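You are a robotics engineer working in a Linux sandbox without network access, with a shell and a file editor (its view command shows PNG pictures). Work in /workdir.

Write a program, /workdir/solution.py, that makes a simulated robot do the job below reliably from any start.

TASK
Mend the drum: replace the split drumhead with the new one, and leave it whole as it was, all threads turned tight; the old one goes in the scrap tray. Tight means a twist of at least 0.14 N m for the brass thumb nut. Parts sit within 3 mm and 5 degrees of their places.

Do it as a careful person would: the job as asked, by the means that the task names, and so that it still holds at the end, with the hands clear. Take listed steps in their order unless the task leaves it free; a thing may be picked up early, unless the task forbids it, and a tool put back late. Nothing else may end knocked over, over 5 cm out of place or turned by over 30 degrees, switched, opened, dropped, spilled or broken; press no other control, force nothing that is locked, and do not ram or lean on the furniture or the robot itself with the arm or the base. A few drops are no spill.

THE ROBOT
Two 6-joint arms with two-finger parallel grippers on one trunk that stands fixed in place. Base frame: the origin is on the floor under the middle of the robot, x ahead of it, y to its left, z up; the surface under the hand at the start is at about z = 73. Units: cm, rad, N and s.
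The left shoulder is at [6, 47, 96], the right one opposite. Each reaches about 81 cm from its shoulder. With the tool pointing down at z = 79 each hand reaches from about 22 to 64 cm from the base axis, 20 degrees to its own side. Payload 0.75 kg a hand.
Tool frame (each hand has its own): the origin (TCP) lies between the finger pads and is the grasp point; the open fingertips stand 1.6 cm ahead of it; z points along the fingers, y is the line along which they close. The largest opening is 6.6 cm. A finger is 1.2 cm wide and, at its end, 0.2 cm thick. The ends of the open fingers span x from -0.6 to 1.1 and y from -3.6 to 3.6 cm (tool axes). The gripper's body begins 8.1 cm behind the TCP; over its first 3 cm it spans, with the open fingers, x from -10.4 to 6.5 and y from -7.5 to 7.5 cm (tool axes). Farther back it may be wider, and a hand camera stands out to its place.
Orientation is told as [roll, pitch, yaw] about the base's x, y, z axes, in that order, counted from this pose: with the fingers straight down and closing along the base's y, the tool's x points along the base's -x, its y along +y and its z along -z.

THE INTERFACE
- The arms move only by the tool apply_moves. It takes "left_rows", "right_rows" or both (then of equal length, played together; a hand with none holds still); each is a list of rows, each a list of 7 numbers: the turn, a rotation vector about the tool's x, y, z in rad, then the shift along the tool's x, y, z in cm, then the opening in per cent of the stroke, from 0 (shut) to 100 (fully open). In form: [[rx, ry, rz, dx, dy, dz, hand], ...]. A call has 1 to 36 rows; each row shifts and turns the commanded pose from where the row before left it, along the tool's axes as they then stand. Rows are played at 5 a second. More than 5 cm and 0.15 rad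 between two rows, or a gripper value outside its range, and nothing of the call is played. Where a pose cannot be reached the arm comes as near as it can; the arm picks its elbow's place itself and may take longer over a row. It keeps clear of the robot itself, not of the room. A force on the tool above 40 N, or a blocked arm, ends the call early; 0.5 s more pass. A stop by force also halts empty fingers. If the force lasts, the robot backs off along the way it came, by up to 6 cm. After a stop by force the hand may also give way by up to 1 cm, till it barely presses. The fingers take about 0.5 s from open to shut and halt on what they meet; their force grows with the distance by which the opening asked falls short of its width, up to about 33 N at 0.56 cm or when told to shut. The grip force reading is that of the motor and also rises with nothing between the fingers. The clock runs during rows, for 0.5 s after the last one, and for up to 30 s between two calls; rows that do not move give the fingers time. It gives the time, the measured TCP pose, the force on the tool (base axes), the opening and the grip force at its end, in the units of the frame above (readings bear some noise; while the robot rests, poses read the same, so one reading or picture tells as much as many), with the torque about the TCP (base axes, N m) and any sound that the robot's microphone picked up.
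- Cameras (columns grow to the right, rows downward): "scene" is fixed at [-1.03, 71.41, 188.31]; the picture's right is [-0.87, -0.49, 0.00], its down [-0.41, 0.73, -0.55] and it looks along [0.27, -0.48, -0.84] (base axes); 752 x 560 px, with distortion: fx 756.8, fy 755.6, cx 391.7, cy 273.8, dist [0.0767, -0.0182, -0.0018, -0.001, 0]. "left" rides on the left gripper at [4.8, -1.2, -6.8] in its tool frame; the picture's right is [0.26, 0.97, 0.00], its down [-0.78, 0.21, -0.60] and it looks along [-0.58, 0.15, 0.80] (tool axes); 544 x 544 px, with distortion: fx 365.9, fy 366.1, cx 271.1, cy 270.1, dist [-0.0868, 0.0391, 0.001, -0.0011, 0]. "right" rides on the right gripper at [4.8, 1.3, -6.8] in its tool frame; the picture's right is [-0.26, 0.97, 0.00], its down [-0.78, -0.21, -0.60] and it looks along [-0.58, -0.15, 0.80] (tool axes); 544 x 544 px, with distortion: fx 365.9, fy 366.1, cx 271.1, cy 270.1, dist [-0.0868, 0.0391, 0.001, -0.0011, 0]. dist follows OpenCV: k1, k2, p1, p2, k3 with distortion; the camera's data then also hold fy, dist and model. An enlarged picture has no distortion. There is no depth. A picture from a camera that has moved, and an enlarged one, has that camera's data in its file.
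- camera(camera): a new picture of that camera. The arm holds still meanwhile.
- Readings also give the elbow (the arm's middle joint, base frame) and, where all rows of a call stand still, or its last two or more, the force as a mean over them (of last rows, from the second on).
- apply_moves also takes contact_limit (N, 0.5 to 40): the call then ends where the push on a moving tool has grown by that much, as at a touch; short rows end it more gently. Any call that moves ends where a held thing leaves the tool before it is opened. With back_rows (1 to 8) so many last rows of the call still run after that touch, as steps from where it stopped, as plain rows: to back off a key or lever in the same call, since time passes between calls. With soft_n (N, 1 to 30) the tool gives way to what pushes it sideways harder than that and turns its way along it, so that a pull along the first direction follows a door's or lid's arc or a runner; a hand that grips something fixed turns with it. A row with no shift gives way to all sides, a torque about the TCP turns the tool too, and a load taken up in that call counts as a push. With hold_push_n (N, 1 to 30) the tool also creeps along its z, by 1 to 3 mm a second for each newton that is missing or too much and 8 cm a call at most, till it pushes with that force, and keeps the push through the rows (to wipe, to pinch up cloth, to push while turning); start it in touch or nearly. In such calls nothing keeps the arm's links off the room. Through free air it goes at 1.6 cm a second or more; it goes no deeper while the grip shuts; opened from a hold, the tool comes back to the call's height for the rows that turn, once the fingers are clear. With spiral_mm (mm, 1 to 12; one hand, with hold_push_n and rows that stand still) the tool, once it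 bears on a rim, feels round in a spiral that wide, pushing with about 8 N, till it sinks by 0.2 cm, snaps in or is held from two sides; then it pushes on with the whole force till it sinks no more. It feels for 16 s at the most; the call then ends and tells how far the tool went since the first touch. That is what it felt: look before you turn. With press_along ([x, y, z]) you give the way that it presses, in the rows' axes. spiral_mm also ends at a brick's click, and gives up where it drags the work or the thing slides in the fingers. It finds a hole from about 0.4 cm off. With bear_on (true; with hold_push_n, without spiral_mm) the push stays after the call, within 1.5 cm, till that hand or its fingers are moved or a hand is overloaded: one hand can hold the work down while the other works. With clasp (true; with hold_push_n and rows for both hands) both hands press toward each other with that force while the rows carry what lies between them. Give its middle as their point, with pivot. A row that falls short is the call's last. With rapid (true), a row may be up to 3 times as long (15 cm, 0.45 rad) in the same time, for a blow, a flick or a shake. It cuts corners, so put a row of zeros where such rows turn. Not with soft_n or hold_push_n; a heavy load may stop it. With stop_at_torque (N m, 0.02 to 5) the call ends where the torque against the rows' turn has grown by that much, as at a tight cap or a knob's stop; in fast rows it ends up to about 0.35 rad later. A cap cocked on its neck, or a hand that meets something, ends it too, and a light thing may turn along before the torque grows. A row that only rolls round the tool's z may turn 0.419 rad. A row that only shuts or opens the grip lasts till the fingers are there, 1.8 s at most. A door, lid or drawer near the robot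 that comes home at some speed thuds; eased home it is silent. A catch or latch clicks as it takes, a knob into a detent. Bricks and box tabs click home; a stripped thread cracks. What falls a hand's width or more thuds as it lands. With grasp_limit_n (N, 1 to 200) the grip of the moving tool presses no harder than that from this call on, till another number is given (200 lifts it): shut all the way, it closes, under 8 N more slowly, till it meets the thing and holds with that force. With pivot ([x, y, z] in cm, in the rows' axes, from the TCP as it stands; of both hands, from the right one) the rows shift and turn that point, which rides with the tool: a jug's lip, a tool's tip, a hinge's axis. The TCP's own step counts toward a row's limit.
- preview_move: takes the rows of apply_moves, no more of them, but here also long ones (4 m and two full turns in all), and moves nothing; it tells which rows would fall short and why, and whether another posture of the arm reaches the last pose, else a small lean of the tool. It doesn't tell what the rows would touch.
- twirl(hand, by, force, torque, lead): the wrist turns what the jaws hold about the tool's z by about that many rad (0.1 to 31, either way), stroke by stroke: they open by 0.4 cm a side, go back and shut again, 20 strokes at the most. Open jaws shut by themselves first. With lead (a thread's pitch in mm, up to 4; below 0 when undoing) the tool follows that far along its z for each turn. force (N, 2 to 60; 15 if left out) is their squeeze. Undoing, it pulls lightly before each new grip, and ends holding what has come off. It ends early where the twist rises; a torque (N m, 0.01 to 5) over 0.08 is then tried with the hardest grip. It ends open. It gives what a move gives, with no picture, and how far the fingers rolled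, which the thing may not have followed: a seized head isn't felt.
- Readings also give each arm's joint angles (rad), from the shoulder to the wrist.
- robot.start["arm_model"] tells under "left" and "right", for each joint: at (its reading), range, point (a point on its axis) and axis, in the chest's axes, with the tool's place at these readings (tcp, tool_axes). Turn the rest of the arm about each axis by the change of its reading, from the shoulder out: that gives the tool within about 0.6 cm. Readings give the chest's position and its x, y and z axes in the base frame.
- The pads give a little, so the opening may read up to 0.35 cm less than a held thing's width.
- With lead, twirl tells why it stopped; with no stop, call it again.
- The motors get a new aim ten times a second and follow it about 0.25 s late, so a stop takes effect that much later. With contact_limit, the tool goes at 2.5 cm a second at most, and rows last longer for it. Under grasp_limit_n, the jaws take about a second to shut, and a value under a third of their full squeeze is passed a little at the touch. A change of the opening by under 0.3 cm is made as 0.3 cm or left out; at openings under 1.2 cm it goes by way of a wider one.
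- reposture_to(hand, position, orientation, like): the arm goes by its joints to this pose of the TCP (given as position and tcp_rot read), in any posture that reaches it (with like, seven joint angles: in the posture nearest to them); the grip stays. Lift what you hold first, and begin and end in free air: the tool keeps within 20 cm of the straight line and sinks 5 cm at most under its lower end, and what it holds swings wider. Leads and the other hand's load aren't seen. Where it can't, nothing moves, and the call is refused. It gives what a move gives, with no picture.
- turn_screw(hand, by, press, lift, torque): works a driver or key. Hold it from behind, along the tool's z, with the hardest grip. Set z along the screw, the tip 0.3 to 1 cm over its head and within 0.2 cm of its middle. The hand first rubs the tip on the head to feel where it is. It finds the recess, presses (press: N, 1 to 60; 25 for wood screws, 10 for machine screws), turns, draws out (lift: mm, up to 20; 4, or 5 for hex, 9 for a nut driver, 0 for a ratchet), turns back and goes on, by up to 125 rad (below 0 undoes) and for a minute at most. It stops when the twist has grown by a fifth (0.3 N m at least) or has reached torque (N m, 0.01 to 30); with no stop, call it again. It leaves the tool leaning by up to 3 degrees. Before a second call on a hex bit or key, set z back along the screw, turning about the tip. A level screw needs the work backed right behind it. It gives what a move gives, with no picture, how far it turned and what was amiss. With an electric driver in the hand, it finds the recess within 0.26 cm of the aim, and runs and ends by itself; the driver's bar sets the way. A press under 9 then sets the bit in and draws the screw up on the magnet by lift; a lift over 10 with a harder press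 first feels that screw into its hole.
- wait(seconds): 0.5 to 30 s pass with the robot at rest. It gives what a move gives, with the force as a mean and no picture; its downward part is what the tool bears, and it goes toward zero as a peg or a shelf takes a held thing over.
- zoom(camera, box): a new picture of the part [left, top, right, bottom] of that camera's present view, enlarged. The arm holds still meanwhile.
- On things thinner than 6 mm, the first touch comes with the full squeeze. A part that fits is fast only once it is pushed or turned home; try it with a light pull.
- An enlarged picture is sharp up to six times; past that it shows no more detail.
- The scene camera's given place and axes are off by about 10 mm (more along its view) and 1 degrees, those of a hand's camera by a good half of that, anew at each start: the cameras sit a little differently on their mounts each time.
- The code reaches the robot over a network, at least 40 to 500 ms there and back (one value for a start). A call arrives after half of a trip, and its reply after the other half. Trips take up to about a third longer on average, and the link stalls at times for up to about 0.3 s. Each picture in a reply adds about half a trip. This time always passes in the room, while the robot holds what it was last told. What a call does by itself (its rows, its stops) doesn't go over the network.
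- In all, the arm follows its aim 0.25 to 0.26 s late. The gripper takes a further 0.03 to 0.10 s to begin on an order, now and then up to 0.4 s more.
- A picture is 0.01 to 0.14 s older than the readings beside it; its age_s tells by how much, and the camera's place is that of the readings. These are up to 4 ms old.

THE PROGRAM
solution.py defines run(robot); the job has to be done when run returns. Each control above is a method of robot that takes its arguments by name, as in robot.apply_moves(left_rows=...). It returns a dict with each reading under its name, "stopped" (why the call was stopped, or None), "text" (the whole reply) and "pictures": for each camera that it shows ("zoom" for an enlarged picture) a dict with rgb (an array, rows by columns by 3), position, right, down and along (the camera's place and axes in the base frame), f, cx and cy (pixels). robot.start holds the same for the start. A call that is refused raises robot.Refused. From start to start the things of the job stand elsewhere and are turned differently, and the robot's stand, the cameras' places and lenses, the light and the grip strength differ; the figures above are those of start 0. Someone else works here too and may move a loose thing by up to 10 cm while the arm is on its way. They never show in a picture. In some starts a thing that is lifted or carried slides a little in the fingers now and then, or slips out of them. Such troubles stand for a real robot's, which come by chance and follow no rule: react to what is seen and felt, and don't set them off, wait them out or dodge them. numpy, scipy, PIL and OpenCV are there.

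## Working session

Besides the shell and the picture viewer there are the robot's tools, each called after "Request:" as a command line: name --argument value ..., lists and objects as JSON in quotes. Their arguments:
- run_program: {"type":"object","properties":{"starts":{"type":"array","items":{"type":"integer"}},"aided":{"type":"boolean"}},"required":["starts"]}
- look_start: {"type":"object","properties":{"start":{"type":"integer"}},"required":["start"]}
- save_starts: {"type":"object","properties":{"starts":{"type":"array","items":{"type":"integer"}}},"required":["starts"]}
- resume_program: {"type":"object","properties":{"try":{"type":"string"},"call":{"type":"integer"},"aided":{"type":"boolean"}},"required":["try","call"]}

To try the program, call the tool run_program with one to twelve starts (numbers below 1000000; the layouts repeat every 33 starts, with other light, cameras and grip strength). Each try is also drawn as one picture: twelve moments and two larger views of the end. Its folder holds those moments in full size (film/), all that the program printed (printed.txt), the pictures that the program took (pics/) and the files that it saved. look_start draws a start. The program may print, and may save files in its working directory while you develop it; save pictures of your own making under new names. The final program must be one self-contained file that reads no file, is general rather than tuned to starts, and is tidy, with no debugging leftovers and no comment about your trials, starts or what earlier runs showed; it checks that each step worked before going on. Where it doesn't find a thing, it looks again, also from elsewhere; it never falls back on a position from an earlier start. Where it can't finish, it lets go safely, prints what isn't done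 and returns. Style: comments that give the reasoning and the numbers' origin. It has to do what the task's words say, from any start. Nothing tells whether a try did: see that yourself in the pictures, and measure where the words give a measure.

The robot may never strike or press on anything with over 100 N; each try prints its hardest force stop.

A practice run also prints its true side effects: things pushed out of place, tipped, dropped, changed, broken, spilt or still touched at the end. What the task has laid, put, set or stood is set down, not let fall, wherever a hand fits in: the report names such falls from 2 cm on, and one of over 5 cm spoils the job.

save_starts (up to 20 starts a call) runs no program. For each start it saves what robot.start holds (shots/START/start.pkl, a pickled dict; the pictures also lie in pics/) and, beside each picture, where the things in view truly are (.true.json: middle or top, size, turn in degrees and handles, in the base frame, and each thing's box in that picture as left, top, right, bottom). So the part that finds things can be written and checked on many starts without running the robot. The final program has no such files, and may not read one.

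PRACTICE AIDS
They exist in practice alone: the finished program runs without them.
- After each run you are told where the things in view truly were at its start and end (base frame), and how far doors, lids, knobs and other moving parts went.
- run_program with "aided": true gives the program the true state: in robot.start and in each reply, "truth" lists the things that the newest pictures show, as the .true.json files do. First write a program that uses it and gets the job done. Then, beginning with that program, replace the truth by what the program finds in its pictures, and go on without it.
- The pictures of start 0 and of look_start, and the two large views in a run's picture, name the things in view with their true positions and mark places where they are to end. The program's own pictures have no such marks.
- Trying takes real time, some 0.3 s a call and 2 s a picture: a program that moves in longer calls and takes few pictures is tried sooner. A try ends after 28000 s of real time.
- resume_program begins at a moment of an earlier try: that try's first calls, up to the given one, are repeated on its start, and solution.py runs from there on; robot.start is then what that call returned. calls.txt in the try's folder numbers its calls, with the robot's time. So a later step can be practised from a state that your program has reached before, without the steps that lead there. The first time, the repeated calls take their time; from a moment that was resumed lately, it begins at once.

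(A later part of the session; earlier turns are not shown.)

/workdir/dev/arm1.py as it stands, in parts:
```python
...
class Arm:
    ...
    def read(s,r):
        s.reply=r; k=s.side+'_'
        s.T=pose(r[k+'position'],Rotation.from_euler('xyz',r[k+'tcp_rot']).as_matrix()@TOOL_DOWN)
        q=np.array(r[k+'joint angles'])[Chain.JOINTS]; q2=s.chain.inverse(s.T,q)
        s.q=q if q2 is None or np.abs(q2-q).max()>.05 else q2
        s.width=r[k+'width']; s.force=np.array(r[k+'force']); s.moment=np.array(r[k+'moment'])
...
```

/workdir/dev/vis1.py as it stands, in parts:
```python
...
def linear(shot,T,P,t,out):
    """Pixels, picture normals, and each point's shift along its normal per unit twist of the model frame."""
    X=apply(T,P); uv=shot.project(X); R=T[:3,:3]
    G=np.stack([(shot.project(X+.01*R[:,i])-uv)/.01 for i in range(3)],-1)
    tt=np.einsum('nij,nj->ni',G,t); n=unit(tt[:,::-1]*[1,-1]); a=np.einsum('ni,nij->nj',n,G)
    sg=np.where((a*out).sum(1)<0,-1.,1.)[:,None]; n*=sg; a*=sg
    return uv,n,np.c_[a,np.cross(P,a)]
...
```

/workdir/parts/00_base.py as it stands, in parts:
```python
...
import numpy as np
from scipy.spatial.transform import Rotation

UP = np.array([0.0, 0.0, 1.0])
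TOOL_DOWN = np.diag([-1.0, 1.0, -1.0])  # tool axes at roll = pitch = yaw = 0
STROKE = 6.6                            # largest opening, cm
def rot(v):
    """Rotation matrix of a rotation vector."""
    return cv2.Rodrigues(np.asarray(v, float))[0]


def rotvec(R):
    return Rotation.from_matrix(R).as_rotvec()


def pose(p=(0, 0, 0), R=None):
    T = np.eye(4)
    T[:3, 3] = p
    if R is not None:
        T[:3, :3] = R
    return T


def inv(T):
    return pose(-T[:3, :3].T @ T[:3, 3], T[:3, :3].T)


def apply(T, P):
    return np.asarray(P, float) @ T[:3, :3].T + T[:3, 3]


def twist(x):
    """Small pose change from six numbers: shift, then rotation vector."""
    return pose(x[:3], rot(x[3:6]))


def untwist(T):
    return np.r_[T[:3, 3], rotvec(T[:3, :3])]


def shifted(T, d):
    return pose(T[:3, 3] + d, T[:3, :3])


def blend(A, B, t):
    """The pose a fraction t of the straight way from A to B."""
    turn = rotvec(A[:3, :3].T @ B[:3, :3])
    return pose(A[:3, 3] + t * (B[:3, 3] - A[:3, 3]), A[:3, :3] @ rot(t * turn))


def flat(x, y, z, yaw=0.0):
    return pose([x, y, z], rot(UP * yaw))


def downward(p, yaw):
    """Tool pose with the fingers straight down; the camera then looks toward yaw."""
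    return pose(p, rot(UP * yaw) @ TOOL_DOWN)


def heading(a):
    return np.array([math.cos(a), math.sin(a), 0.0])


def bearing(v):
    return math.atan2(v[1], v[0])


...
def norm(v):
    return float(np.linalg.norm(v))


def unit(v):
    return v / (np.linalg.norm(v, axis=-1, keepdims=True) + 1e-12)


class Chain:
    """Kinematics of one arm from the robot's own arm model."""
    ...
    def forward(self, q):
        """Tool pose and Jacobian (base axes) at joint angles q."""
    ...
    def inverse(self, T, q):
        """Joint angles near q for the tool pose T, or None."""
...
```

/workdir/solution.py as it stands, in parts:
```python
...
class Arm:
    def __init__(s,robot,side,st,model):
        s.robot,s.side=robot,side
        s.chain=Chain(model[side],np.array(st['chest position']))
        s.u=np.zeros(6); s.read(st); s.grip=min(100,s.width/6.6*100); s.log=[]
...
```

```bash
cd /workdir; python3 - <<'E'
import pickle,numpy as np
np.set_printoptions(precision=0,suppress=True,linewidth=190,formatter={'float':lambda x:f'{x:4.0f}'})
d=pickle.load(open(f'runs/006_start3/data.pkl','rb')); L=d[4]
for q0,u0,dd,dq in L[:30]: print(f'{q0[1]:.2f} {q0[2]:.2f}','u',u0*1000,'cmd',dd*1000,'got',dq*1000)
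E
```

```text
0.78 0.60 u [   2   13   -8   -4    4   -5] cmd [   8    0  -30    0   12    6] got [   6   18  -63    0   30    4]
0.80 0.53 u [   2   13   -8   -4    4    5] cmd [   3    0    0    0    6    0] got [   4    0    2    0   -2    4]
0.80 0.53 u [   2   13   -8   -4    4    5] cmd [   0    0   -3   -4    9    0] got [  -1   12  -24   -1   20    1]
0.81 0.51 u [   2   13   -8   -4    4    5] cmd [   0    0   -2    0    5    0] got [   1   -0    1   -2   -1    0]
0.81 0.51 u [   2   13   -8   -4    4    5] cmd [   0    0   -2    0    5    0] got [  -0    3  -11   -2   16   -1]
0.81 0.50 u [   2   13   -8   -4    4    5] cmd [   0  -37   73    0  -57    0] got [   0  -33   74    1  -58    2]
0.84 0.98 u [  -2   13    8   -4   -4   -5] cmd [  -2    0    0    0    0    0] got [   0    1   10   -1   -9   -7]
0.85 0.99 u [  -2   13    8   -4   -4   -5] cmd [  -2   -7    0    0    0    9] got [  -5   -1   -3    0    9   16]
0.84 0.99 u [  -2  -13    8   -4   -4    5] cmd [   0   -4    0    9   -7  -12] got [  -0   -7   -0    9   -5  -14]
0.84 0.99 u [  -2  -13    8    4   -4   -5] cmd [   0    0    4    0   -6    0] got [  -0   -1   -1    4   -3   -5]
0.84 0.99 u [  -2  -13    8    4   -4   -5] cmd [  -1    0    7    0   -5    0] got [  -1   -2    7    0  -12   -1]
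0.83 0.99 u [  -2  -13    8    4   -4   -5] cmd [   0    0    6    0    0    4] got [  -0   -2    9    3   -3   11]
0.85 0.96 u [   2   13   -8   -4    4    5] cmd [   2    6    0    0    0    4] got [   2   12   -9   -2    7   12]
0.84 0.99 u [  -2  -13    8    4   -4   -5] cmd [  -2   -5    0    0   -3    9] got [  -4    2   -4    1    1   11]
0.85 0.99 u [  -2  -13    8    4   -4    5] cmd [   0   -5    0    3    0   -4] got [  -0   -3   -1    3   -2   -1]
0.31 2.01 u [   2  -13    8   -4   -4    5] cmd [   0   16    0   -6   -4    0] got [  -1   18    6   -3   -6   -8]
0.33 2.02 u [   2   13    8   -4   -4    5] cmd [   0   -3    0    0  -11    0] got [   1   -3    1    7  -13  -10]
0.33 2.02 u [   2  -13    8   -4   -4    5] cmd [   0    0    0  -11    0   17] got [   1   -2    1  -25   -7   34]
0.33 2.02 u [   2  -13    8   -4   -4    5] cmd [   0    0    0    0    8    0] got [  -1    0    1    3    6   -4]
0.38 1.55 u [  -2   13   -8    4    4   -5] cmd [  -2   -5    0    0   11    0] got [  -1   -0   -7    6   16   -8]
0.38 1.54 u [  -2  -13   -8    4    4   -5] cmd [  -2    0    0    0    4    0] got [  -3   -5   -0   -1    3    3]
0.37 1.54 u [  -2  -13   -8    4    4   -5] cmd [   0    4    0    0    0    0] got [  -1   -1   -0   -2    1   -1]
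0.37 1.54 u [  -2   13   -8    4    4   -5] cmd [   0    5    0    4    0    0] got [  -0    8   -1    2    0    2]
0.38 1.54 u [  -2   13   -8    4    4   -5] cmd [   0   -3    0    3    3    0] got [   0   -3    1    3    3   -1]
```

```bash
cd /workdir; python3 - <<'E'
exec(open('parts/00_base.py').read())
import pickle
np.set_printoptions(precision=1,suppress=True,linewidth=190,formatter={'float':lambda x:f'{x:5.1f}'})
A=[];B=[]
for run in ['006_start0','006_start1','006_start3']:
  d=pickle.load(open(f'runs/{run}/data.pkl','rb'))
  for side,L in(('left',d[4]),('right',d[5])):
    K=Chain(d[1][side],np.array(d[2]))
    for q0,u0,dd,dq in L:
        T,J=K.forward(q0); b=bearing(T[:3,3]-K.shoulder); R=rot(-UP*b); S=np.kron(np.eye(2),R)
        A.append(S@J@dd*[10,10,10,1000,1000,1000]); B.append(S@J@dq*[10,10,10,1000,1000,1000])
A=np.array(A);B=np.array(B)
print('cmd rms',A.std(0),'err rms',(B-A).std(0),'mad',np.median(np.abs(B-A),0)*1.48,'gain',(A*B).sum(0)/(A*A).sum(0))
for a,b in list(zip(A,B))[:24]: print(a,b)
E
```

```text
cmd rms [  1.0   1.1   2.1   2.4   6.5   5.2] err rms [  0.8   0.6   1.4   2.3   4.8   5.0] mad [  0.7   0.6   1.1   1.5   4.4   4.7] gain [  1.0   0.9   1.1   1.2   1.0   1.6]
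[  0.6  -4.4   8.0   0.1 -17.8  -3.8] [  1.6  -3.9   7.8   2.0 -12.0  -0.1]
[ -0.8  -0.6   0.0  -0.0   4.0  -1.2] [ -0.0  -0.5   0.5   0.0  -0.0   2.0]
[ -0.8  -0.0   0.0  -0.1   4.0  -5.8] [  0.1  -0.7   0.4   2.0  -2.0 -12.0]
[ -1.0   0.7  -0.5   3.6   3.2   6.2] [ -2.5  -0.3  -0.2  -0.0  10.0   7.0]
[  1.4   1.0  -0.6   4.9 -17.0   0.3] [  1.8   1.9  -3.0   9.0 -12.0   0.1]
[ -0.2  -0.9   2.5  -0.0  -4.8  -1.7] [ -0.2  -0.5   1.6  -4.0  -3.0  -1.0]
[ -0.6   3.1  -2.5  -0.0   7.5   1.2] [  0.6   3.2  -1.1  -1.3  -1.5  -2.0]
[ -0.9  -0.0  -1.4  -0.0   7.2  -0.0] [ -0.3   0.1  -0.1   1.3   1.5  -2.0]
[ -0.6  -0.0  -1.3  -0.0   5.6   5.2] [ -2.0   0.0  -3.9  -0.4  21.3   7.0]
[  1.5   0.0   2.5   0.0  -8.5  -0.0] [  1.8  -0.1   2.2  -1.0  -4.4   4.0]
[ -0.0  -0.0   0.0  -0.1  -0.1  -5.8] [  0.6   0.6  -2.6   2.5  -4.7  -5.0]
[ -0.8  -0.6   3.0  -3.0   2.7  -0.4] [ -0.7  -0.0   3.9  -1.0   3.5  -8.0]
[  1.6  -2.4   1.3  -0.0 -10.4  -4.4] [  1.5  -3.0   0.5   0.1  -7.0  -1.0]
[  0.0   0.6   1.1   3.0  -2.0  -6.8] [  0.0   0.0   0.3   2.0  -2.0 -12.0]
[  0.0   0.6   0.0   3.0  -0.1   5.2] [ -0.2   0.3   0.5   1.0   0.0   7.0]
[ -1.0   2.3  -3.7  -0.0  12.0   4.1] [ -0.8   1.5  -3.3  -1.3   9.3   4.0]
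[  0.0   0.7   0.0   0.0   0.0   1.3] [  0.0   1.2  -0.1   1.5   1.3   1.0]
[  0.7  -2.7  -0.0   0.0  -3.4   3.2] [  0.3  -2.0  -1.8   0.0  -6.0   9.0]
[  0.4  -0.7   1.8   0.0  -3.4  -5.8] [  0.2  -0.6   0.1  -0.0  -3.0  -7.0]
[  0.4  -0.0   1.5  -0.0  -3.0   0.0] [  0.2  -0.2   0.9  -0.0  -2.0  -2.0]
[ -0.9   2.2  -4.1  -0.0   7.8  -1.8] [ -0.5   1.3  -3.5   0.8   4.2  -5.0]
[ -0.6   1.0   0.0  -0.0   3.0   1.8] [ -0.1   1.2   0.1  -1.7   2.5   3.0]
[  2.0  -2.5   3.5  -0.0 -12.6  -4.8] [ -0.2  -3.0   0.8   2.0   1.1 -12.0]
[  2.2   0.5   2.7   2.8 -13.3   6.8] [  0.9  -0.6   3.2  -2.5  -9.1  16.0]
```

```bash
cd /workdir; cat > parts/10_vision.py <<'E'


# ---------------------------------------------------------------- pictures

class Shot:
    """A picture with its camera pose and two feature planes: brightness and warmth.

    Warmth, (R - B) / (R + B), hardly depends on shading: brass is about 0.42, the table
    0.13, steel and the new head 0, the shell -0.3.
    """

    def __init__(self, picture):
        self.rgb = picture["rgb"]
        self.height, self.width = self.rgb.shape[:2]
        self.focal = np.array([picture["f"], picture.get("fy", picture["f"])])
        self.centre = np.array([picture["cx"], picture["cy"]])
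        self.lens = np.array(picture.get("dist", np.zeros(5)), float)
        axes = np.array([picture["right"], picture["down"], picture["along"]]).T
        self.T = pose(picture["position"], Rotation.from_matrix(axes).as_matrix())
        x = cv2.GaussianBlur(self.rgb.astype(np.float32), (0, 0), 0.8)
        self.light = np.sqrt(x.mean(2) / 64)
        self.warmth = (x[..., 0] - x[..., 2]) / (x[..., 0] + x[..., 2] + 30)
        self.planes = np.dstack([self.light, self.warmth])
        self.hidden = np.zeros((self.height, self.width), np.uint8)

    def project(self, X):
        """Pixels of points in the camera's frame."""
        n = np.clip(X[..., :2] / np.maximum(X[..., 2:], 0.5), -1.5, 1.5)
        x, y = n[..., 0], n[..., 1]
        k1, k2, p1, p2 = self.lens[:4]
        r = x * x + y * y
        g = 1 + r * (k1 + k2 * r)
        return np.stack([x * g + 2 * p1 * x * y + p2 * (r + 2 * x * x),
                         y * g + p1 * (r + 2 * y * y) + 2 * p2 * x * y], -1) * self.focal + self.centre

    def pixels(self, P):
        return self.project(apply(inv(self.T), P))

    def on_plane(self, uv, z):
        """Where the rays of these pixels meet the level plane at height z."""
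        K = np.array([[self.focal[0], 0, self.centre[0]], [0, self.focal[1], self.centre[1]], [0, 0, 1]])
        n = cv2.undistortPoints(np.asarray(uv, float).reshape(-1, 1, 2), K, self.lens)[:, 0]
        rays = np.c_[n, np.ones(len(n))] @ self.T[:3, :3].T
        return self.T[:3, 3] + rays * ((z - self.T[2, 3]) / np.minimum(rays[:, 2:], -1e-3))

    def shows(self, uv):
        i = np.round(uv).astype(int)
        u, v = i[..., 0], i[..., 1]
        inside = (u >= 2) & (v >= 2) & (u < self.width - 2) & (v < self.height - 2)
        return inside & (self.hidden[np.clip(v, 0, self.height - 1), np.clip(u, 0, self.width - 1)] == 0)

    def hide(self, P, margin=4):
        """Mark the convex hull of these points as covering the view."""
        X = apply(inv(self.T), P)
        X = X[X[:, 2] > 1.0]
        if len(X) > 2:
            hull = cv2.convexHull(np.round(self.project(X)).astype(np.int32))
            cv2.fillConvexPoly(self.hidden, hull, 1)
            cv2.polylines(self.hidden, [hull], True, 1, 2 * margin + 1)


# What an edge has on its inner side; it decides which change across the edge counts.
ANY, BRASS, BLUE, DARK, LIGHT = range(5)


class Outline:
    """The edges of a thing as seen from `eye`, and the solids that may cover them."""

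    def __init__(self, eye):
        self.eye = eye
        self.edges, self.tubes, self.boxes = [], [], []

    def add(self, P, along, outward, kind):
        self.edges.append([P, np.broadcast_to(along, P.shape), np.broadcast_to(outward, P.shape),
                           np.broadcast_to(kind, len(P))])

    def circle(self, c, r, z, n, kind=ANY, facing=0):
        """A level circle; facing = 1 keeps only the arc toward the eye, -1 the arc away."""
        a = (np.arange(n) + 0.5) * 2 * math.pi / n
        e = np.c_[np.cos(a), np.sin(a), 0 * a]
        P = e * r + [c[0], c[1], z]
        keep = ((self.eye - P) * e).sum(1) * facing >= 0
        self.add(P, np.cross(UP, e), e, np.where(keep, kind, -1))

    def flanks(self, c, r, z0, z1, n, kind=ANY):
        """The two silhouette lines of an upright cylinder."""
        v = self.eye[:2] - c[:2]
        half = math.acos(min(1.0, r / (norm(v) + 1e-9)))
        for a in (bearing(v) + half, bearing(v) - half):
            foot = heading(a) * r + [c[0], c[1], 0]
            self.line(foot + UP * z0, foot + UP * z1, n, heading(a), kind if half > 0 else -1)

    def line(self, A, B, n, outward, kind=ANY):
        self.add(A + ((np.arange(n) + 0.5) / n)[:, None] * (B - A), unit(B - A), outward, kind)

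    def in_sight(self, P):
        """Which points no solid covers; solids are shrunk a little so that their own edges pass."""
        e = 0.03
        d = unit(self.eye - P)
        d = np.where(np.abs(d) < 1e-6, 1e-6, d)
        clear = np.ones(len(P), bool)
        for c, inner, outer, z0, z1 in self.tubes:
            ta, tb = (z0 + e - P[:, 2]) / d[:, 2], (z1 - e - P[:, 2]) / d[:, 2]
            t0, t1 = np.maximum(np.minimum(ta, tb), 0), np.maximum(ta, tb)
            o, v = P[:, :2] - c[:2], d[:, :2]
            nearest = np.clip(-(o * v).sum(1) / (v * v).sum(1), t0, t1)
            r0, r1, rn = (np.linalg.norm(o + t[:, None] * v, axis=1) for t in (t0, t1, nearest))
            clear &= ~((t1 > t0) & (rn < outer - e) & (np.maximum(r0, r1) > inner + e))
        for yaw, low, high in self.boxes:
            R = rot(UP * yaw)
            o, v = P @ R, d @ R
            v = np.where(np.abs(v) < 1e-6, 1e-6, v)
            ta, tb = (np.array(low) + e - o) / v, (np.array(high) - e - o) / v
            clear &= np.maximum(np.minimum(ta, tb).max(1), 0) >= np.maximum(ta, tb).min(1)
        return clear


def edge_samples(shot, outline_of, T, cover=None):
    """The visible edge points of a thing at pose T: pixels, normals in the picture, kinds, and
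    how far each moves along its normal for a twist of the thing about its own origin."""
    C = inv(shot.T) @ T
    outline = outline_of(inv(C)[:3, 3])
    P, along, outward, kind = (np.concatenate(x) for x in zip(*outline.edges))
    X = apply(C, P)
    keep = (kind >= 0) & (X[:, 2] > 2) & shot.shows(shot.project(X))
    keep[keep] = outline.in_sight(P[keep])
    if cover is not None:
        cover_of, at = cover
        keep[keep] = cover_of(apply(inv(at), shot.T[:3, 3])).in_sight(apply(inv(at) @ T, P[keep]))
    P, X, along, outward, kind = P[keep], X[keep], along[keep], outward[keep], kind[keep]
    uv = shot.project(X)
    G = np.stack([(shot.project(X + 0.01 * C[:3, i]) - uv) / 0.01 for i in range(3)], -1)
    normal = unit(np.einsum("nij,nj->ni", G, along)[:, ::-1] * [1, -1])
    a = np.einsum("ni,nij->nj", normal, G)
    sign = np.where((a * outward).sum(1) < 0, -1.0, 1.0)[:, None]
    return uv, normal * sign, kind, np.c_[a, np.cross(P, a)] * sign


def edge_strength(shot, uv, normal, kind, reach):
    """Edge strength (0 to 1) at each pixel step within `reach` along each normal."""
    steps = np.arange(-reach - 1, reach + 2)
    grid = (uv[:, None] + steps[None, :, None] * normal[:, None]).astype(np.float32)
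    aside = (normal[:, None, ::-1] * [1, -1]).astype(np.float32)
    v = sum(cv2.remap(shot.planes, grid + j * aside, None, cv2.INTER_LINEAR,
                      borderMode=cv2.BORDER_REPLICATE) for j in (-1, 0, 1)) / 3
    slope = (v[:, 2:] - v[:, :-2]) / 2
    light, warmth, k = slope[..., 0], slope[..., 1], kind[:, None]
    s = np.select([k == ANY, k == BRASS, k == BLUE, k == DARK, k == LIGHT],
                  [np.hypot(light, 1.5 * warmth), -warmth, warmth, light, -light])
    s = np.maximum(s, 0) * shot.shows(grid[:, 1:-1])
    return s / (s + 0.03)  # 0.03 a pixel is a clear edge; glints count for little more


class Fit:
    """A fitted pose, the share of its edges that were found, and its information matrix."""

    def __init__(self, T, share=0.0, count=0, information=None):
        self.T, self.share, self.count, self.information = T, share, count, information


def fit_edges(shots, outline_of, T, spread, reaches=(12, 6, 4), prior=None, cover=None):
    """Move the pose T until the thing's outline lies on the edges in the shots.

    `spread` is the prior's standard deviation for each part of the twist. Each point is drawn
    softly toward all edges near it, over a shrinking range, so a wrong neighbour seldom wins.
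    """
    prior = T if prior is None else prior
    stiffness = np.diag(1 / np.array(spread, float) ** 2)
    for reach in reaches:
        parts = []
        for shot in shots:
            uv, normal, kind, J = edge_samples(shot, outline_of, T, cover)
            if len(uv):
                parts.append((edge_strength(shot, uv, normal, kind, reach + 2), kind, J))
        if sum(len(p[1]) for p in parts) < 8:
            return Fit(T)
        s, kind, J = (np.concatenate(x) for x in zip(*parts))
        left, mid, right = s[:, :-2], s[:, 1:-1], s[:, 2:]
        peak = (mid >= left) & (mid > right) & (mid > 0.21)
        place = np.arange(-reach - 1, reach + 2) + peak * 0.5 * (left - right) / np.minimum(
            left - 2 * mid + right, -1e-9)
        trust = np.where(kind == ANY, 1.0, 2.0)
        strength = peak * mid * trust[:, None]
        x0, x = untwist(inv(prior) @ T), np.zeros(6)
        for sigma in np.geomspace(reach / 2, max(reach / 8, 0.8), 8):
            gap = place - (J @ x)[:, None]
            w = strength * np.exp(-0.5 * (gap / sigma) ** 2)
            total = w.sum(1)
            pull = (w * gap).sum(1) / (total + 1e-9)
            # Neighbouring points err alike, so each counts as if it were three sigma uncertain.
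            weight = trust * total / (total + 0.15) / (3 * sigma) ** 2
            H = (J.T * weight) @ J
            x += np.linalg.solve(H + stiffness, J.T @ (weight * pull) - stiffness @ (x0 + x))
        T = T @ twist(x)
    return Fit(T, float((total > 0.15).mean()), len(total), H)


def search_edges(shots, outline_of, T, twists, blur=2.0, cover=None):
    """Of many small twists of T, the one that puts most of the outline on edges."""
    score = np.zeros(len(twists))
    for shot in shots:
        uv, normal, kind, J = edge_samples(shot, outline_of, T, cover)
        if not len(uv):
            continue
        moves = np.round(twists @ J.T).astype(np.int32)
        reach = int(min(np.abs(moves).max() + 1, 120))
        s = edge_strength(shot, uv, normal, kind, reach).astype(np.float32)
        s = cv2.GaussianBlur(s * s, (0, 0), sigmaX=blur, sigmaY=0.01)
        s = (s - s.mean(1, keepdims=True)) * np.where(kind == ANY, 1, 2)[:, None]
        score += s[np.arange(len(uv)), np.clip(moves + reach, 0, 2 * reach)].sum(1)
    return T @ twist(twists[score.argmax()])


def lattice(*ranges):
    """All twists on a grid; each range is (half width, step), or None for a part held at zero."""
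    axes = [np.zeros(1) if r is None else np.arange(-r[0], r[0] + r[1] / 2, r[1]) for r in ranges]
    axes += [np.zeros(1)] * (6 - len(axes))
    return np.stack(np.meshgrid(*axes), -1).reshape(-1, 6)


def brass_spots(shot):
    """Middle pixel and area of each brass-coloured patch."""
    table = np.percentile(shot.warmth[shot.light > 1.0], 75) if (shot.light > 1.0).any() else 0.13
    mask = (shot.warmth > np.clip(table, 0.08, 0.2) + 0.16) & (shot.light > 0.6) & (shot.hidden == 0)
    mask = cv2.morphologyEx(mask.astype(np.uint8), cv2.MORPH_OPEN, np.ones((3, 3), np.uint8))
    _, _, stats, middles = cv2.connectedComponentsWithStats(mask)
    return middles[1:], stats[1:, cv2.CC_STAT_AREA]
E
cat > parts/15_models.py <<'E'


# ---------------------------------------------------------------- the parts' shapes
# Sizes in cm, measured on close pictures; heights count from the table under the shell.

TABLE = 73.0
ORIGIN = np.zeros(3)
STUD_CIRCLE, STUD_R, STUD_TOP = 10.4, 0.27, 6.3
SHELL_R, SHELL_TOP = 7.57, 5.5
RING_R, RING_FOOT, RING_TOP, SKIN = 8.37, 4.3, 5.0, 5.7   # a head, seated on the shell
HOOP_IN, HOOP_OUT, HOOP_TOP = 7.9, 8.37, 6.86
EAR_END, EAR_HALF, EAR_TOP = 11.46, 1.06, 5.33
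NUT_R, NECK_R, BORE_R, NECK_H, NUT_H = 1.04, 0.6, 0.29, 1.35, 2.38
TIP = 1.6                                                 # fingertips ahead of the TCP


def stud(k):
    return heading(k * math.pi / 3) * STUD_CIRCLE


def finger_edges(width, side, back):
    """Far inner and near outer edge of a finger, `back` cm behind its tip (tool frame)."""
    return (np.array([-0.117 - 0.357 * back, side * (width / 2 + 0.097 * back), TIP - back]),
            np.array([0.859 + 0.202 * back, side * (width / 2 + 0.18 + 0.426 * back), TIP - back]))


def open_fingers(eye):
    o = Outline(eye)
    for side in (1, -1):
        outward = np.array([0.0, side, 0.0])
        o.line(finger_edges(STROKE, side, 0.1)[0], finger_edges(STROKE, side, 4.5)[0], 24, -outward, DARK)
        o.line(finger_edges(STROKE, side, 0.15)[1], finger_edges(STROKE, side, 2.2)[1], 20, outward, DARK)
        y = side * (STROKE / 2 + 0.014)
        o.line(np.array([0.0, y, TIP]), np.array([0.7, y, TIP]), 8, -outward, DARK)
    return o


def finger_hulls(width):
    """Convex pieces that together cover both fingers (tool frame)."""
    for side in (1, -1):
        blade = []
        for back in (0, 1, 2, 3, 4, 5, 6):
            far, near = finger_edges(width, side, back)
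            blade += [far, near, [near[0], side * width / 2, near[2]], [far[0], near[1], far[2]]]
        yield np.array(blade)
        yield np.array([[x, side * (width / 2 + y), z] for x in (-2.0, 1.45)
                        for y in (1.2, 3, 5, 8) for z in (-0.6, -2.5, -4.5)])


def add_nut(o, c, z):
    """A thumb nut standing on its neck at height z."""
    o.tubes += [(c, -1, NUT_R, z + NECK_H, z + NUT_H), (c, -1, NECK_R, z, z + NECK_H)]
    o.circle(c, BORE_R, z + NUT_H, 12, DARK)
    o.circle(c, NUT_R, z + NUT_H, 24, BRASS, facing=-1)
    o.circle(c, NUT_R, z + NECK_H, 24, BRASS, facing=1)
    o.flanks(c, NUT_R, z + NECK_H, z + NUT_H, 4, BRASS)
    o.flanks(c, NECK_R, z, z + NECK_H, 4, BRASS)


def add_hoop(o):
    o.tubes.append((ORIGIN, HOOP_IN, HOOP_OUT, RING_TOP, HOOP_TOP))
    o.circle(ORIGIN, HOOP_IN, HOOP_TOP, 90)
    o.circle(ORIGIN, HOOP_OUT, HOOP_TOP, 90, facing=-1)
    for k in range(6):
        yaw = k * math.pi / 3
        e, t, z = heading(yaw), heading(yaw + math.pi / 2), UP * EAR_TOP
        o.boxes.append((yaw, [HOOP_IN, -EAR_HALF, RING_TOP], [EAR_END, EAR_HALF, EAR_TOP]))
        for s in (t, -t):
            o.line(e * 8.5 + s * EAR_HALF + z, e * EAR_END + s * EAR_HALF + z, 7, s)
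        o.line(e * EAR_END - t * EAR_HALF + z, e * EAR_END + t * EAR_HALF + z, 5, e)


def add_shell(o):
    o.tubes.append((ORIGIN, -1, SHELL_R, 0, SHELL_TOP))
    o.circle(ORIGIN, SHELL_R, 0, 60, BLUE, facing=1)
    o.flanks(ORIGIN, SHELL_R, 0, RING_FOOT, 5, BLUE)
    for k in range(6):
        o.boxes.append((k * math.pi / 3, [7.5, -0.6, 1.4], [11.1, 0.6, 2.6]))
        o.flanks(stud(k), STUD_R, 2.6, RING_TOP, 5)


def drum_outline(nuts=range(6), hoop=True, head=True):
    def outline(eye):
        o = Outline(eye)
        add_shell(o)
        if head:
            o.tubes.append((ORIGIN, -1, RING_R, RING_FOOT, RING_TOP))
            o.circle(ORIGIN, RING_R, RING_FOOT, 60, facing=1)
        if hoop:
            add_hoop(o)
        for k in nuts:
            add_nut(o, stud(k), EAR_TOP)
        return o
    return outline
E
cat > parts/20_arm.py <<'E'


# ---------------------------------------------------------------- the arms

class Trouble(Exception):
    """A step that did not work and could not be put right."""


class Arm:
    """One arm, moved in true coordinates.

    Friction gives each joint a dead band: it moves only once its command leads it by BAND, and
    gravity shifts that band by SAG. Every move therefore adds the lead that its direction needs,
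    and `lead` remembers where the command was left. Both tables come from stepping the joints.
    """

    BAND = np.array([0.0015, 0.012, 0.007, 0.003, 0.0035, 0.0025])
    SAG = np.array([0.0, 0.014, -0.007, 0.0, 0.006, 0.0])
    SLIP = np.array([0.0012, 0.002, 0.002, 0.003, 0.003, 0.004])  # least step a joint makes
    ELBOW_LEAST = 0.5                                             # the arm is straight at 0.2

    def __init__(self, robot, side, start):
        self.robot, self.side = robot, side
        self.sign = 1 if side == "left" else -1
        self.chain = Chain(start["arm_model"][side], np.array(start["chest position"]))
        self.offset, self.lead, self.opening = np.zeros(6), np.zeros(6), 100.0
        self.read(start)
        self.stated_mount = inv(self.chain.forward(self.q)[0]) @ Shot(start["pictures"][side]).T
        self.mount = self.stated_mount

    def read(self, reply):
        key = self.side + "_"
        turn = Rotation.from_euler("xyz", reply[key + "tcp_rot"]).as_matrix()
        self.q = np.array(reply[key + "joint angles"])[Chain.JOINTS]
        self.refine(pose(reply[key + "position"], turn @ TOOL_DOWN))
        self.width, self.force = reply[key + "width"], np.array(reply[key + "force"])
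        self.reply = reply

    def refine(self, stated):
        """The stated pose is told more finely than the joint angles, so take them from it."""
        q = self.chain.inverse(stated, self.q)
        if q is not None and np.abs(q - self.q).max() < 0.1:
            self.q = q

    @property
    def T(self):
        return self.chain.forward(self.q + self.offset)[0]

    def call(self, control, **arguments):
        self.read(getattr(self.robot, control)(**arguments))
        return self.reply

    def picture(self, box=None):
        if box is None:
            shot = Shot(self.robot.camera(camera=self.side)["pictures"][self.side])
        else:
            shot = Shot(self.robot.zoom(camera=self.side, box=box)["pictures"]["zoom"])
        self.refine(shot.T @ inv(self.stated_mount))
        shot.q, shot.T = self.q, self.T @ self.mount
        return shot

    def look(self, box=None):
        """A picture in which the fingers are marked as covering the view."""
        shot = self.picture(box)
        for hull in finger_hulls(self.width):
            shot.hide(apply(self.T, hull))
        return shot

    def solve(self, T, q=None):
        """Joint readings for the true pose T, or None where that is too near a limit."""
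        q = self.chain.inverse(T, (self.q if q is None else q) + self.offset)
        if q is None:
            return None
        q = q - self.offset
        low, high = self.chain.limits.T
        usable = (q > low + 0.05).all() and (q < high - 0.05).all()
        return q if usable and q[2] > self.ELBOW_LEAST and q[4] > 0.15 else None

    def posture(self, T):
        """Joint readings for T in the usual posture: elbow up, wrist bent down."""
        toward = bearing(T[:3, 3] - 20 * T[:3, 2] - self.chain.shoulder) * self.chain.axes[0, 2]
        for roll in (0.0, 2.0, -2.0):
            q = self.solve(T, np.array([toward, 0.4, 1.3, 0.0, 1.3, roll]))
            if q is not None:
                return q
        return None

    def line(self, poses, step, turn):
        """Joint way points for straight lines through the poses, or None."""
        way, q, A = [], self.q, self.T
        for B in poses:
            x = untwist(inv(A) @ B)
            n = int(max(norm(x[:3]) / step, norm(x[3:]) / turn)) + 1
            for i in range(1, n + 1):
                q = self.solve(blend(A, B, i / n), q)
                if q is None:
                    return None
                way.append(q)
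            A = B
        return way

    def rows(self, way):
        """Rows that take the joints through the way points; also the lead they end with."""
        lead, last, rows = self.lead.copy(), self.q.copy(), []
        A = self.chain.forward(self.q + lead - self.SAG)[0]
        for q in way:
            moving = np.abs(q - last) > self.SLIP / 2
            lead[moving] = (np.sign(q - last) * self.BAND)[moving]
            last[moving] = q[moving]
            B = self.chain.forward(q + lead - self.SAG)[0]
            x = untwist(inv(A) @ B)
            n = int(max(norm(x[:3]) / 4.9, norm(x[3:]) / 0.148)) + 1  # a row's limits
            for i in range(n):
                y = untwist(inv(blend(A, B, i / n)) @ blend(A, B, (i + 1) / n))
                rows.append([*map(float, y[3:]), *map(float, y[:3]), self.opening])
            A = B
        return rows, lead

    def follow(self, way, **options):
        """Play the way points; returns why that was stopped, or None."""
        rows, self.lead = self.rows(way)
        for i in range(0, len(rows), 36):
            reply = self.call("apply_moves", **{self.side + "_rows": rows[i:i + 36]}, **options)
            if reply["stopped"]:
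                return reply["stopped"]
        return None

    def move(self, *poses, step=3.5, turn=0.12, width=None, **options):
        """Go in straight lines through the poses, `step` cm a row (five rows a second)."""
        way = self.line(poses, step, turn)
        if way is None:
            raise Trouble(f"the {self.side} hand cannot reach {poses[-1][:3, 3].round(1)}")
        if width is not None:
            self.opening = 100 * width / STROKE
        return self.follow(way, **options)

    def swing(self, q, width=None, pace=1.0):
        """Go to joint readings q in a straight line of the joints."""
        start = self.q
        travel = norm(self.chain.forward(q)[0][:3, 3] - self.chain.forward(start)[0][:3, 3])
        n = int(max(travel / 3.5, np.abs(q - start).max() / 0.12) / pace) + 1
        if width is not None:
            self.opening = 100 * width / STROKE
        return self.follow([start + (q - start) * i / n for i in range(1, n + 1)])

    def settle(self, T, sideways=0.07, upright=0.15, angle=0.015, tries=5, point=ORIGIN):
        """Trim until `point` (tool frame) is where T puts it. Joints move in small jumps, so each
        trim moves only those joints whose jump helps more than its scatter harms."""
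        weight = 1 / np.array([sideways, sideways, upright, angle, angle, angle])
        for attempt in range(tries + 1):
            now, J = self.chain.forward(self.q + self.offset)
            e = np.r_[apply(T, point) - apply(now, point), rotvec(T[:3, :3] @ now[:3, :3].T)] * weight
            if norm(e[:2]) < 1 and abs(e[2]) < 1 and norm(e[3:]) < 1.5:
                return True
            if attempt == tries:
                return False
            J[:3] += np.cross(J[3:].T, now[:3, :3] @ point).T
            J *= weight[:, None]
            options = []
            for bits in range(1, 64):
                used = np.array([bits >> i & 1 for i in range(6)], bool)
                d = np.zeros(6)
                d[used] = np.linalg.lstsq(J[:, used], e, rcond=None)[0]
                d = np.sign(d) * np.maximum(np.abs(d), self.SLIP)
                scatter = J * self.SLIP * np.where(d * self.lead < 0, 1.0, 0.5)
                options.append((norm(J @ d - e) ** 2 + (scatter[:, used] ** 2).sum(), bits, d))
            self.follow([self.q + min(options)[2]])

    def hand(self, width, force=None):
        self.opening = 100 * width / STROKE
        limit = {} if force is None else {"grasp_limit_n": force}
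        self.call("apply_moves", **{self.side + "_rows": [[0.0] * 6 + [self.opening]]}, **limit)
        return self.width

    def viewing(self, target, distance, yaw, tilt=0.0, roll=0.0):
        """The tool pose that shows the target between the open fingertips."""
        R = rot(UP * yaw) @ rot([0, -tilt, 0]) @ rot([roll, 0, 0]) @ TOOL_DOWN
        eye = self.mount[:3, 3]
        return pose(target - R @ (eye + distance * unit(np.array([0.5, 0, TIP]) - eye)), R)

    def toward(self, p):
        return bearing(np.asarray(p)[:2] - self.chain.shoulder[:2])

    def distance(self, p):
        return norm(np.asarray(p)[:2] - self.chain.shoulder[:2])
E
cat > parts/30_calib.py <<'E'


# ---------------------------------------------------------------- calibration

def root(information):
    values, vectors = np.linalg.eigh(information)
    return (vectors * np.sqrt(np.maximum(values, 0))).T


class Calibration:
    """Joint offsets and camera mounts of both arms, from pictures of the fingers and of the
    whole drum, which stands level on the table while they are taken."""

    # Joint offsets, then mount shift and turn: the errors that the robot's description gives.
    SPREAD = np.array([0.01, 0.01, 0.01, 0.03, 0.03, 0.05, 0.5, 0.5, 0.5, 0.006, 0.006, 0.006])

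    def __init__(self, arms, drum):
        self.arms, self.fingers, self.views = arms, [], []
        self.x = np.r_[np.zeros(24), drum[:2, 3], bearing(drum[:3, 0])]

    def unpack(self, x, arm):
        own = x[12 * self.arms.index(arm):][:12]
        return own[:6], twist(own[6:]) @ arm.stated_mount

    @staticmethod
    def drum(x):
        return flat(x[24], x[25], TABLE, x[26])

    def residuals(self, x):
        out = [x[:24] / np.tile(self.SPREAD, 2)]
        for arm, seen, weight in self.fingers:
            out.append(weight @ untwist(inv(self.unpack(x, arm)[1] @ seen)))
        for arm, q, seen, weight in self.views:
            offset, mount = self.unpack(x, arm)
            out.append(weight @ untwist(inv(arm.chain.forward(q + offset)[0] @ mount @ seen) @ self.drum(x)))
        return np.concatenate(out)

    def solve(self):
        """Update the arms; returns the drum's pose."""
        self.x = least_squares(self.residuals, self.x, loss="soft_l1", f_scale=2.0, x_scale="jac").x
        for arm in self.arms:
            arm.offset, arm.mount = self.unpack(self.x, arm)
        return self.drum(self.x)

    def add_fingers(self, arm, shot):
        """`shot` shows the arm's own open fingers, unmasked."""
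        T = arm.T
        if not any(entry[0] is arm for entry in self.fingers):
            for _ in range(2):
                T = search_edges([shot], open_fingers, T, lattice(*[(1.5, 0.1)] * 3), blur=3)
        fit = fit_edges([shot], open_fingers, T, [1, 1, 1, 0.01, 0.01, 0.01])
        if fit.share > 0.7:
            self.fingers.append((arm, inv(shot.T) @ fit.T, root(fit.information)))
        return fit.share > 0.7

    def add_drum(self, arm, shot, fit):
        # The arm's own model is good to about 0.4 mm and 2 mrad, however sharp the picture.
        slack = np.diag([0.04, 0.04, 0.04, 0.002, 0.002, 0.002]) ** 2
        covariance = np.linalg.inv(fit.information + np.eye(6)) + slack
        self.views.append((arm, shot.q, inv(shot.T) @ fit.T, root(np.linalg.inv(covariance))))
E
sed -i 's/^from scipy.spatial.transform import Rotation/from scipy.optimize import least_squares\nfrom scipy.spatial.transform import Rotation/' parts/00_base.py
cat > dev/dbg.py <<'E'


import pickle, sys, time, os
np.set_printoptions(precision=3, suppress=True, linewidth=190)
class Rec:
    """Development wrapper: counts calls, keeps a log."""
    def __init__(s, robot, n=0):
        s._r, s.n, s.start, s.Refused = robot, n, robot.start, robot.Refused
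        s.t = 0; s.truth = robot.start.get('truth')
    def __getattr__(s, name):
        f = getattr(s._r, name)
        def g(**k):
            r = f(**k); s.n += 1; s.t = r.get('time_s', s.t); s.truth = r.get('truth', s.truth)
            extra = [l for l in r['text'].split('\n') if not l.startswith(('time_s', 'left_', 'right_', 'chest', 'taken')) and 'joints allow' not in l and 'times; it' not in l]
            if r['stopped'] or extra: LOG('   call', s.n, name, '|', r['stopped'], '|', ' / '.join(extra))
            return r
        return g
    def __getstate__(s): return {}
    def __setstate__(s, d): pass
def LOG(*a):
    with open('log.txt', 'a') as f: print(*a, file=f)
NP = [0]
def keep(shot, name, *draw):
    NP[0] += 1
    k = 1
    im = shot.rgb[:, :, ::-1].copy()
    for outline, T in draw:
        for u in edge_samples(shot, outline, T)[0]:
            im[int(round(u[1])), int(round(u[0]))] = (0, 255, 0)
    cv2.imwrite(f'k{NP[0]:03d}_{name}.png', im)
    d = {a: b for a, b in shot.__dict__.items() if a not in ('light', 'warmth', 'planes')}
    pickle.dump((d, [T for _, T in draw]), open(f'k{NP[0]:03d}_{name}.pkl', 'wb'))
def things(robot, name):
    return [t for t in (robot.truth or []) if name in t['name']]
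def brief(robot, *names):
    return ' ; '.join(f"{t['name'][-9:]} {t['centre']} y{t['yaw']} t{t['tilt']}" for n in names for t in things(robot, n) if 'centre' in t)
E
cat > dev/exp1.py <<'E'
def locate_by_nuts(shot, T):
    mids, area = brass_spots(shot)
    tops = apply(T, [stud(k) + UP * 7 for k in range(6)])
    if not len(mids): return T
    P = shot.on_plane(mids, TABLE + 7); size = area * (np.linalg.norm(P - shot.T[:3, 3], axis=1) / shot.focal[0]) ** 2
    P = P[(size > 1.5) & (size < 12)]; best = (0, T)
    for p in P:
        for t in tops:
            if norm(p - t) < 6:
                sc = np.exp(-(np.linalg.norm((tops + p - t)[:, None] - P, axis=2).min(1) / 1.2) ** 2).sum()
                if sc > best[0]: best = (sc, shifted(T, p - t))
    return best[1]
def calibrate(robot):
    st = robot.start
    L, R = Arm(robot, 'left', st), Arm(robot, 'right', st)
    d = things(robot, 'shell')[0]; drum = flat(*d['centre'][:2], TABLE, math.radians(d['yaw'] + 90))
    cal = Calibration([L, R], drum)
    for a in (L, R): a.swing(a.posture(downward([24, a.sign * 42, 105], 0)))
    for a in (L, R):
        C = drum[:3, 3] + UP * 6; b = a.toward(C)
        for i, (dist, yaw, tilt, roll) in enumerate([(32, 0, .1, 0), (27, -.8, 0, 0), (27, .8, 0, 0), (24, 0, .5, 0), (26, 0, .1, .3), (26, 0, .1, -.3)]):
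            for more in (0, .15, .3, .45):
                T = a.viewing(C, dist, b + yaw, 0, roll); Tl = pose(C, rot(heading(b + np.pi / 2) * -(tilt + more))) @ pose(-C) @ T
                q = a.posture(Tl)
                if q is not None: break
            if q is None: LOG('no view', i); continue
            a.swing(q); shot = a.picture()
            if i < 3:
                ok = cal.add_fingers(a, shot); cal.solve(); shot.T = a.T @ a.mount
            for hull in finger_hulls(a.width): shot.hide(apply(a.T, hull))
            f = fit_edges([shot], drum_outline(), locate_by_nuts(shot, drum), [2, 2, 2, .06, .06, .1], (24, 12, 6, 4))
            keep(shot, 'cal', (drum_outline(), f.T))
            LOG(a.side, i, ok, round(f.share, 2), f.count, untwist(inv(drum) @ f.T))
            if f.share > .7: cal.add_drum(a, shot, f); drum = cal.solve()
        a.swing(a.posture(downward([24, a.sign * 42, 105], 0)))
    LOG(cal.x, (cal.residuals(cal.x) ** 2).sum(), brief(robot, 'shell'))
    return L, R, drum
def run(robot):
    robot = Rec(robot)
    L, R, drum = calibrate(robot)
    pickle.dump((L, R, drum, robot.n), open('cal.pkl', 'wb'))
    k = min(range(6), key=lambda k: R.distance(apply(drum, stud(k))))
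    yaw = R.toward(apply(drum, stud(k)))
    R.move(downward(apply(drum, stud(k) + UP * 16), yaw), downward(apply(drum, stud(k) + UP * 11), yaw))
    shot = R.look(); f = fit_edges([shot], drum_outline(), drum, [.5, .5, .2, .005, .005, .03]); LOG('near', f.share, untwist(inv(drum) @ f.T)); drum = f.T
    G = downward(apply(drum, stud(k) + UP * (7.0 + TIP)), yaw)
    R.move(G, step=.8, width=3.5); LOG(R.settle(G), untwist(inv(G) @ R.T))
    L.swing(L.posture(L.viewing(G[:3, 3] - UP * 2, 26, L.toward(G[:3, 3]), .65)))
    LOG('pre twirl', robot.n, robot.t)
    shot = R.look(); keep(shot, 'pre', (drum_outline(), drum))
    for i in range(4):
        r = R.call('twirl', hand='right', by=-12.0, lead=-1.0)
        LOG('twirl', robot.t, R.width, R.q, untwist(inv(G) @ R.T))
        keep(R.look(), 'tw'); keep(L.look([180, 110, 360, 290]), 'twl'); LOG(brief(robot, 'shell', 'nut'))
        if R.width < 2.3: break
E
cat parts/*.py dev/dbg.py dev/exp1.py > solution.py; python3 -c "import solution"
```

```text
(no output)
```

Request:
run_program --starts '[3]' --aided true

```text
start 3: the program crashed; ended at 51 s after 28 calls; force stops 0; side effects: none; picture: runs/007_start3/film.png
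truly, at the start (base frame, cm): blue drum shell middle [44.1, -7.5, 76.2], turned -86.0 degrees; drum hoop middle [44.1, -7.5, 79.0], turned -86.0 degrees; new drumhead middle [37.9, -32.6, 77.5], turned -115.0 degrees; brass thumb nut middle [49.9, -16.1, 79.5], turned -86.0 degrees; brass thumb nut middle [54.4, -6.8, 79.5], turned -86.0 degrees; brass thumb nut middle [48.6, 1.8, 79.5], turned -86.0 degrees; brass thumb nut middle [38.2, 1.1, 79.5], turned -86.0 degrees; brass thumb nut middle [33.7, -8.2, 79.5], turned -86.0 degrees; brass thumb nut middle [39.5, -16.9, 79.5], turned -86.0 degrees; split drumhead middle [44.1, -7.5, 78.0], turned -86.0 degrees; drum scrap top [38.0, 30.3, 73.4], turned -92.0 degrees; scrap tray middle [38.0, 30.3, 74.4], turned -92.0 degrees
truly, at the end (base frame, cm): blue drum shell middle [44.1, -7.5, 76.2], turned -86.0 degrees; drum hoop middle [44.1, -7.5, 79.0], turned -86.0 degrees; new drumhead middle [37.9, -32.6, 77.5], turned -115.0 degrees; brass thumb nut middle [49.9, -16.1, 79.5], turned -86.0 degrees; brass thumb nut middle [54.4, -6.8, 79.5], turned -86.0 degrees; brass thumb nut middle [48.6, 1.8, 79.5], turned -86.0 degrees; brass thumb nut middle [38.2, 1.1, 79.5], turned -86.0 degrees; brass thumb nut middle [33.7, -8.2, 79.5], turned -86.0 degrees; brass thumb nut middle [39.5, -16.9, 79.5], turned -86.0 degrees; split drumhead middle [44.1, -7.5, 78.0], turned -86.0 degrees; drum scrap top [38.0, 30.3, 73.4], turned -92.0 degrees; round wooden rest middle [37.9, -32.6, 75.5], turned -115.0 degrees; scrap tray middle [38.0, 30.3, 74.4], turned -92.0 degrees
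Traceback (most recent call last):
  File "solution.py", line 766, in run
    pickle.dump((L, R, drum, robot.n), open('cal.pkl', 'wb'))
    ~~~~~~~~~~~^^^^^^^^^^^^^^^^^^^^^^^^^^^^^^^^^^^^^^^^^^^^^^
_pickle.PicklingError: Can't pickle <class '<run_path>.Arm'>: import of module '<run_path>' failed
```

```bash
cd /workdir; cat runs/007*/log.txt
```

```text
left 0 True 0.92 511 [ 0.223  0.637 -0.283  0.026 -0.004 -0.034]
left 1 True 0.92 436 [ 0.105  0.325 -0.004  0.005 -0.004  0.002]
left 2 True 0.93 468 [-0.129 -0.053  0.006 -0.002 -0.001 -0.   ]
left 3 True 0.9 448 [ 0.028  0.056 -0.032  0.001 -0.001  0.001]
left 4 True 0.93 506 [-0.003  0.029  0.037 -0.     0.001  0.   ]
left 5 True 0.92 465 [-0.048 -0.006  0.001  0.001  0.     0.   ]
right 0 True 0.94 495 [-0.702  0.803 -0.074  0.007  0.008  0.041]
right 1 True 0.92 508 [-0.145  0.08  -0.041  0.005  0.003  0.   ]
right 2 True 0.94 427 [-0.029 -0.015  0.022 -0.006  0.003  0.001]
right 3 True 0.89 438 [-0.016 -0.058  0.107  0.    -0.001  0.001]
right 4 True 0.93 455 [-0.05  -0.035  0.016 -0.004  0.003 -0.   ]
right 5 True 0.92 505 [-0.018  0.015  0.001  0.     0.     0.001]
[ 0.002  0.    -0.003  0.015 -0.015  0.029  0.451  0.184 -0.802 -0.    -0.002 -0.003 -0.002 -0.001  0.    -0.013  0.004  0.04  -0.668 -0.401  0.795  0.003 -0.008  0.005 44.218 -7.777 69.178] 33.90697529080715 rum shell [44.1, -7.5, 76.2] y-86.0 t0
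```

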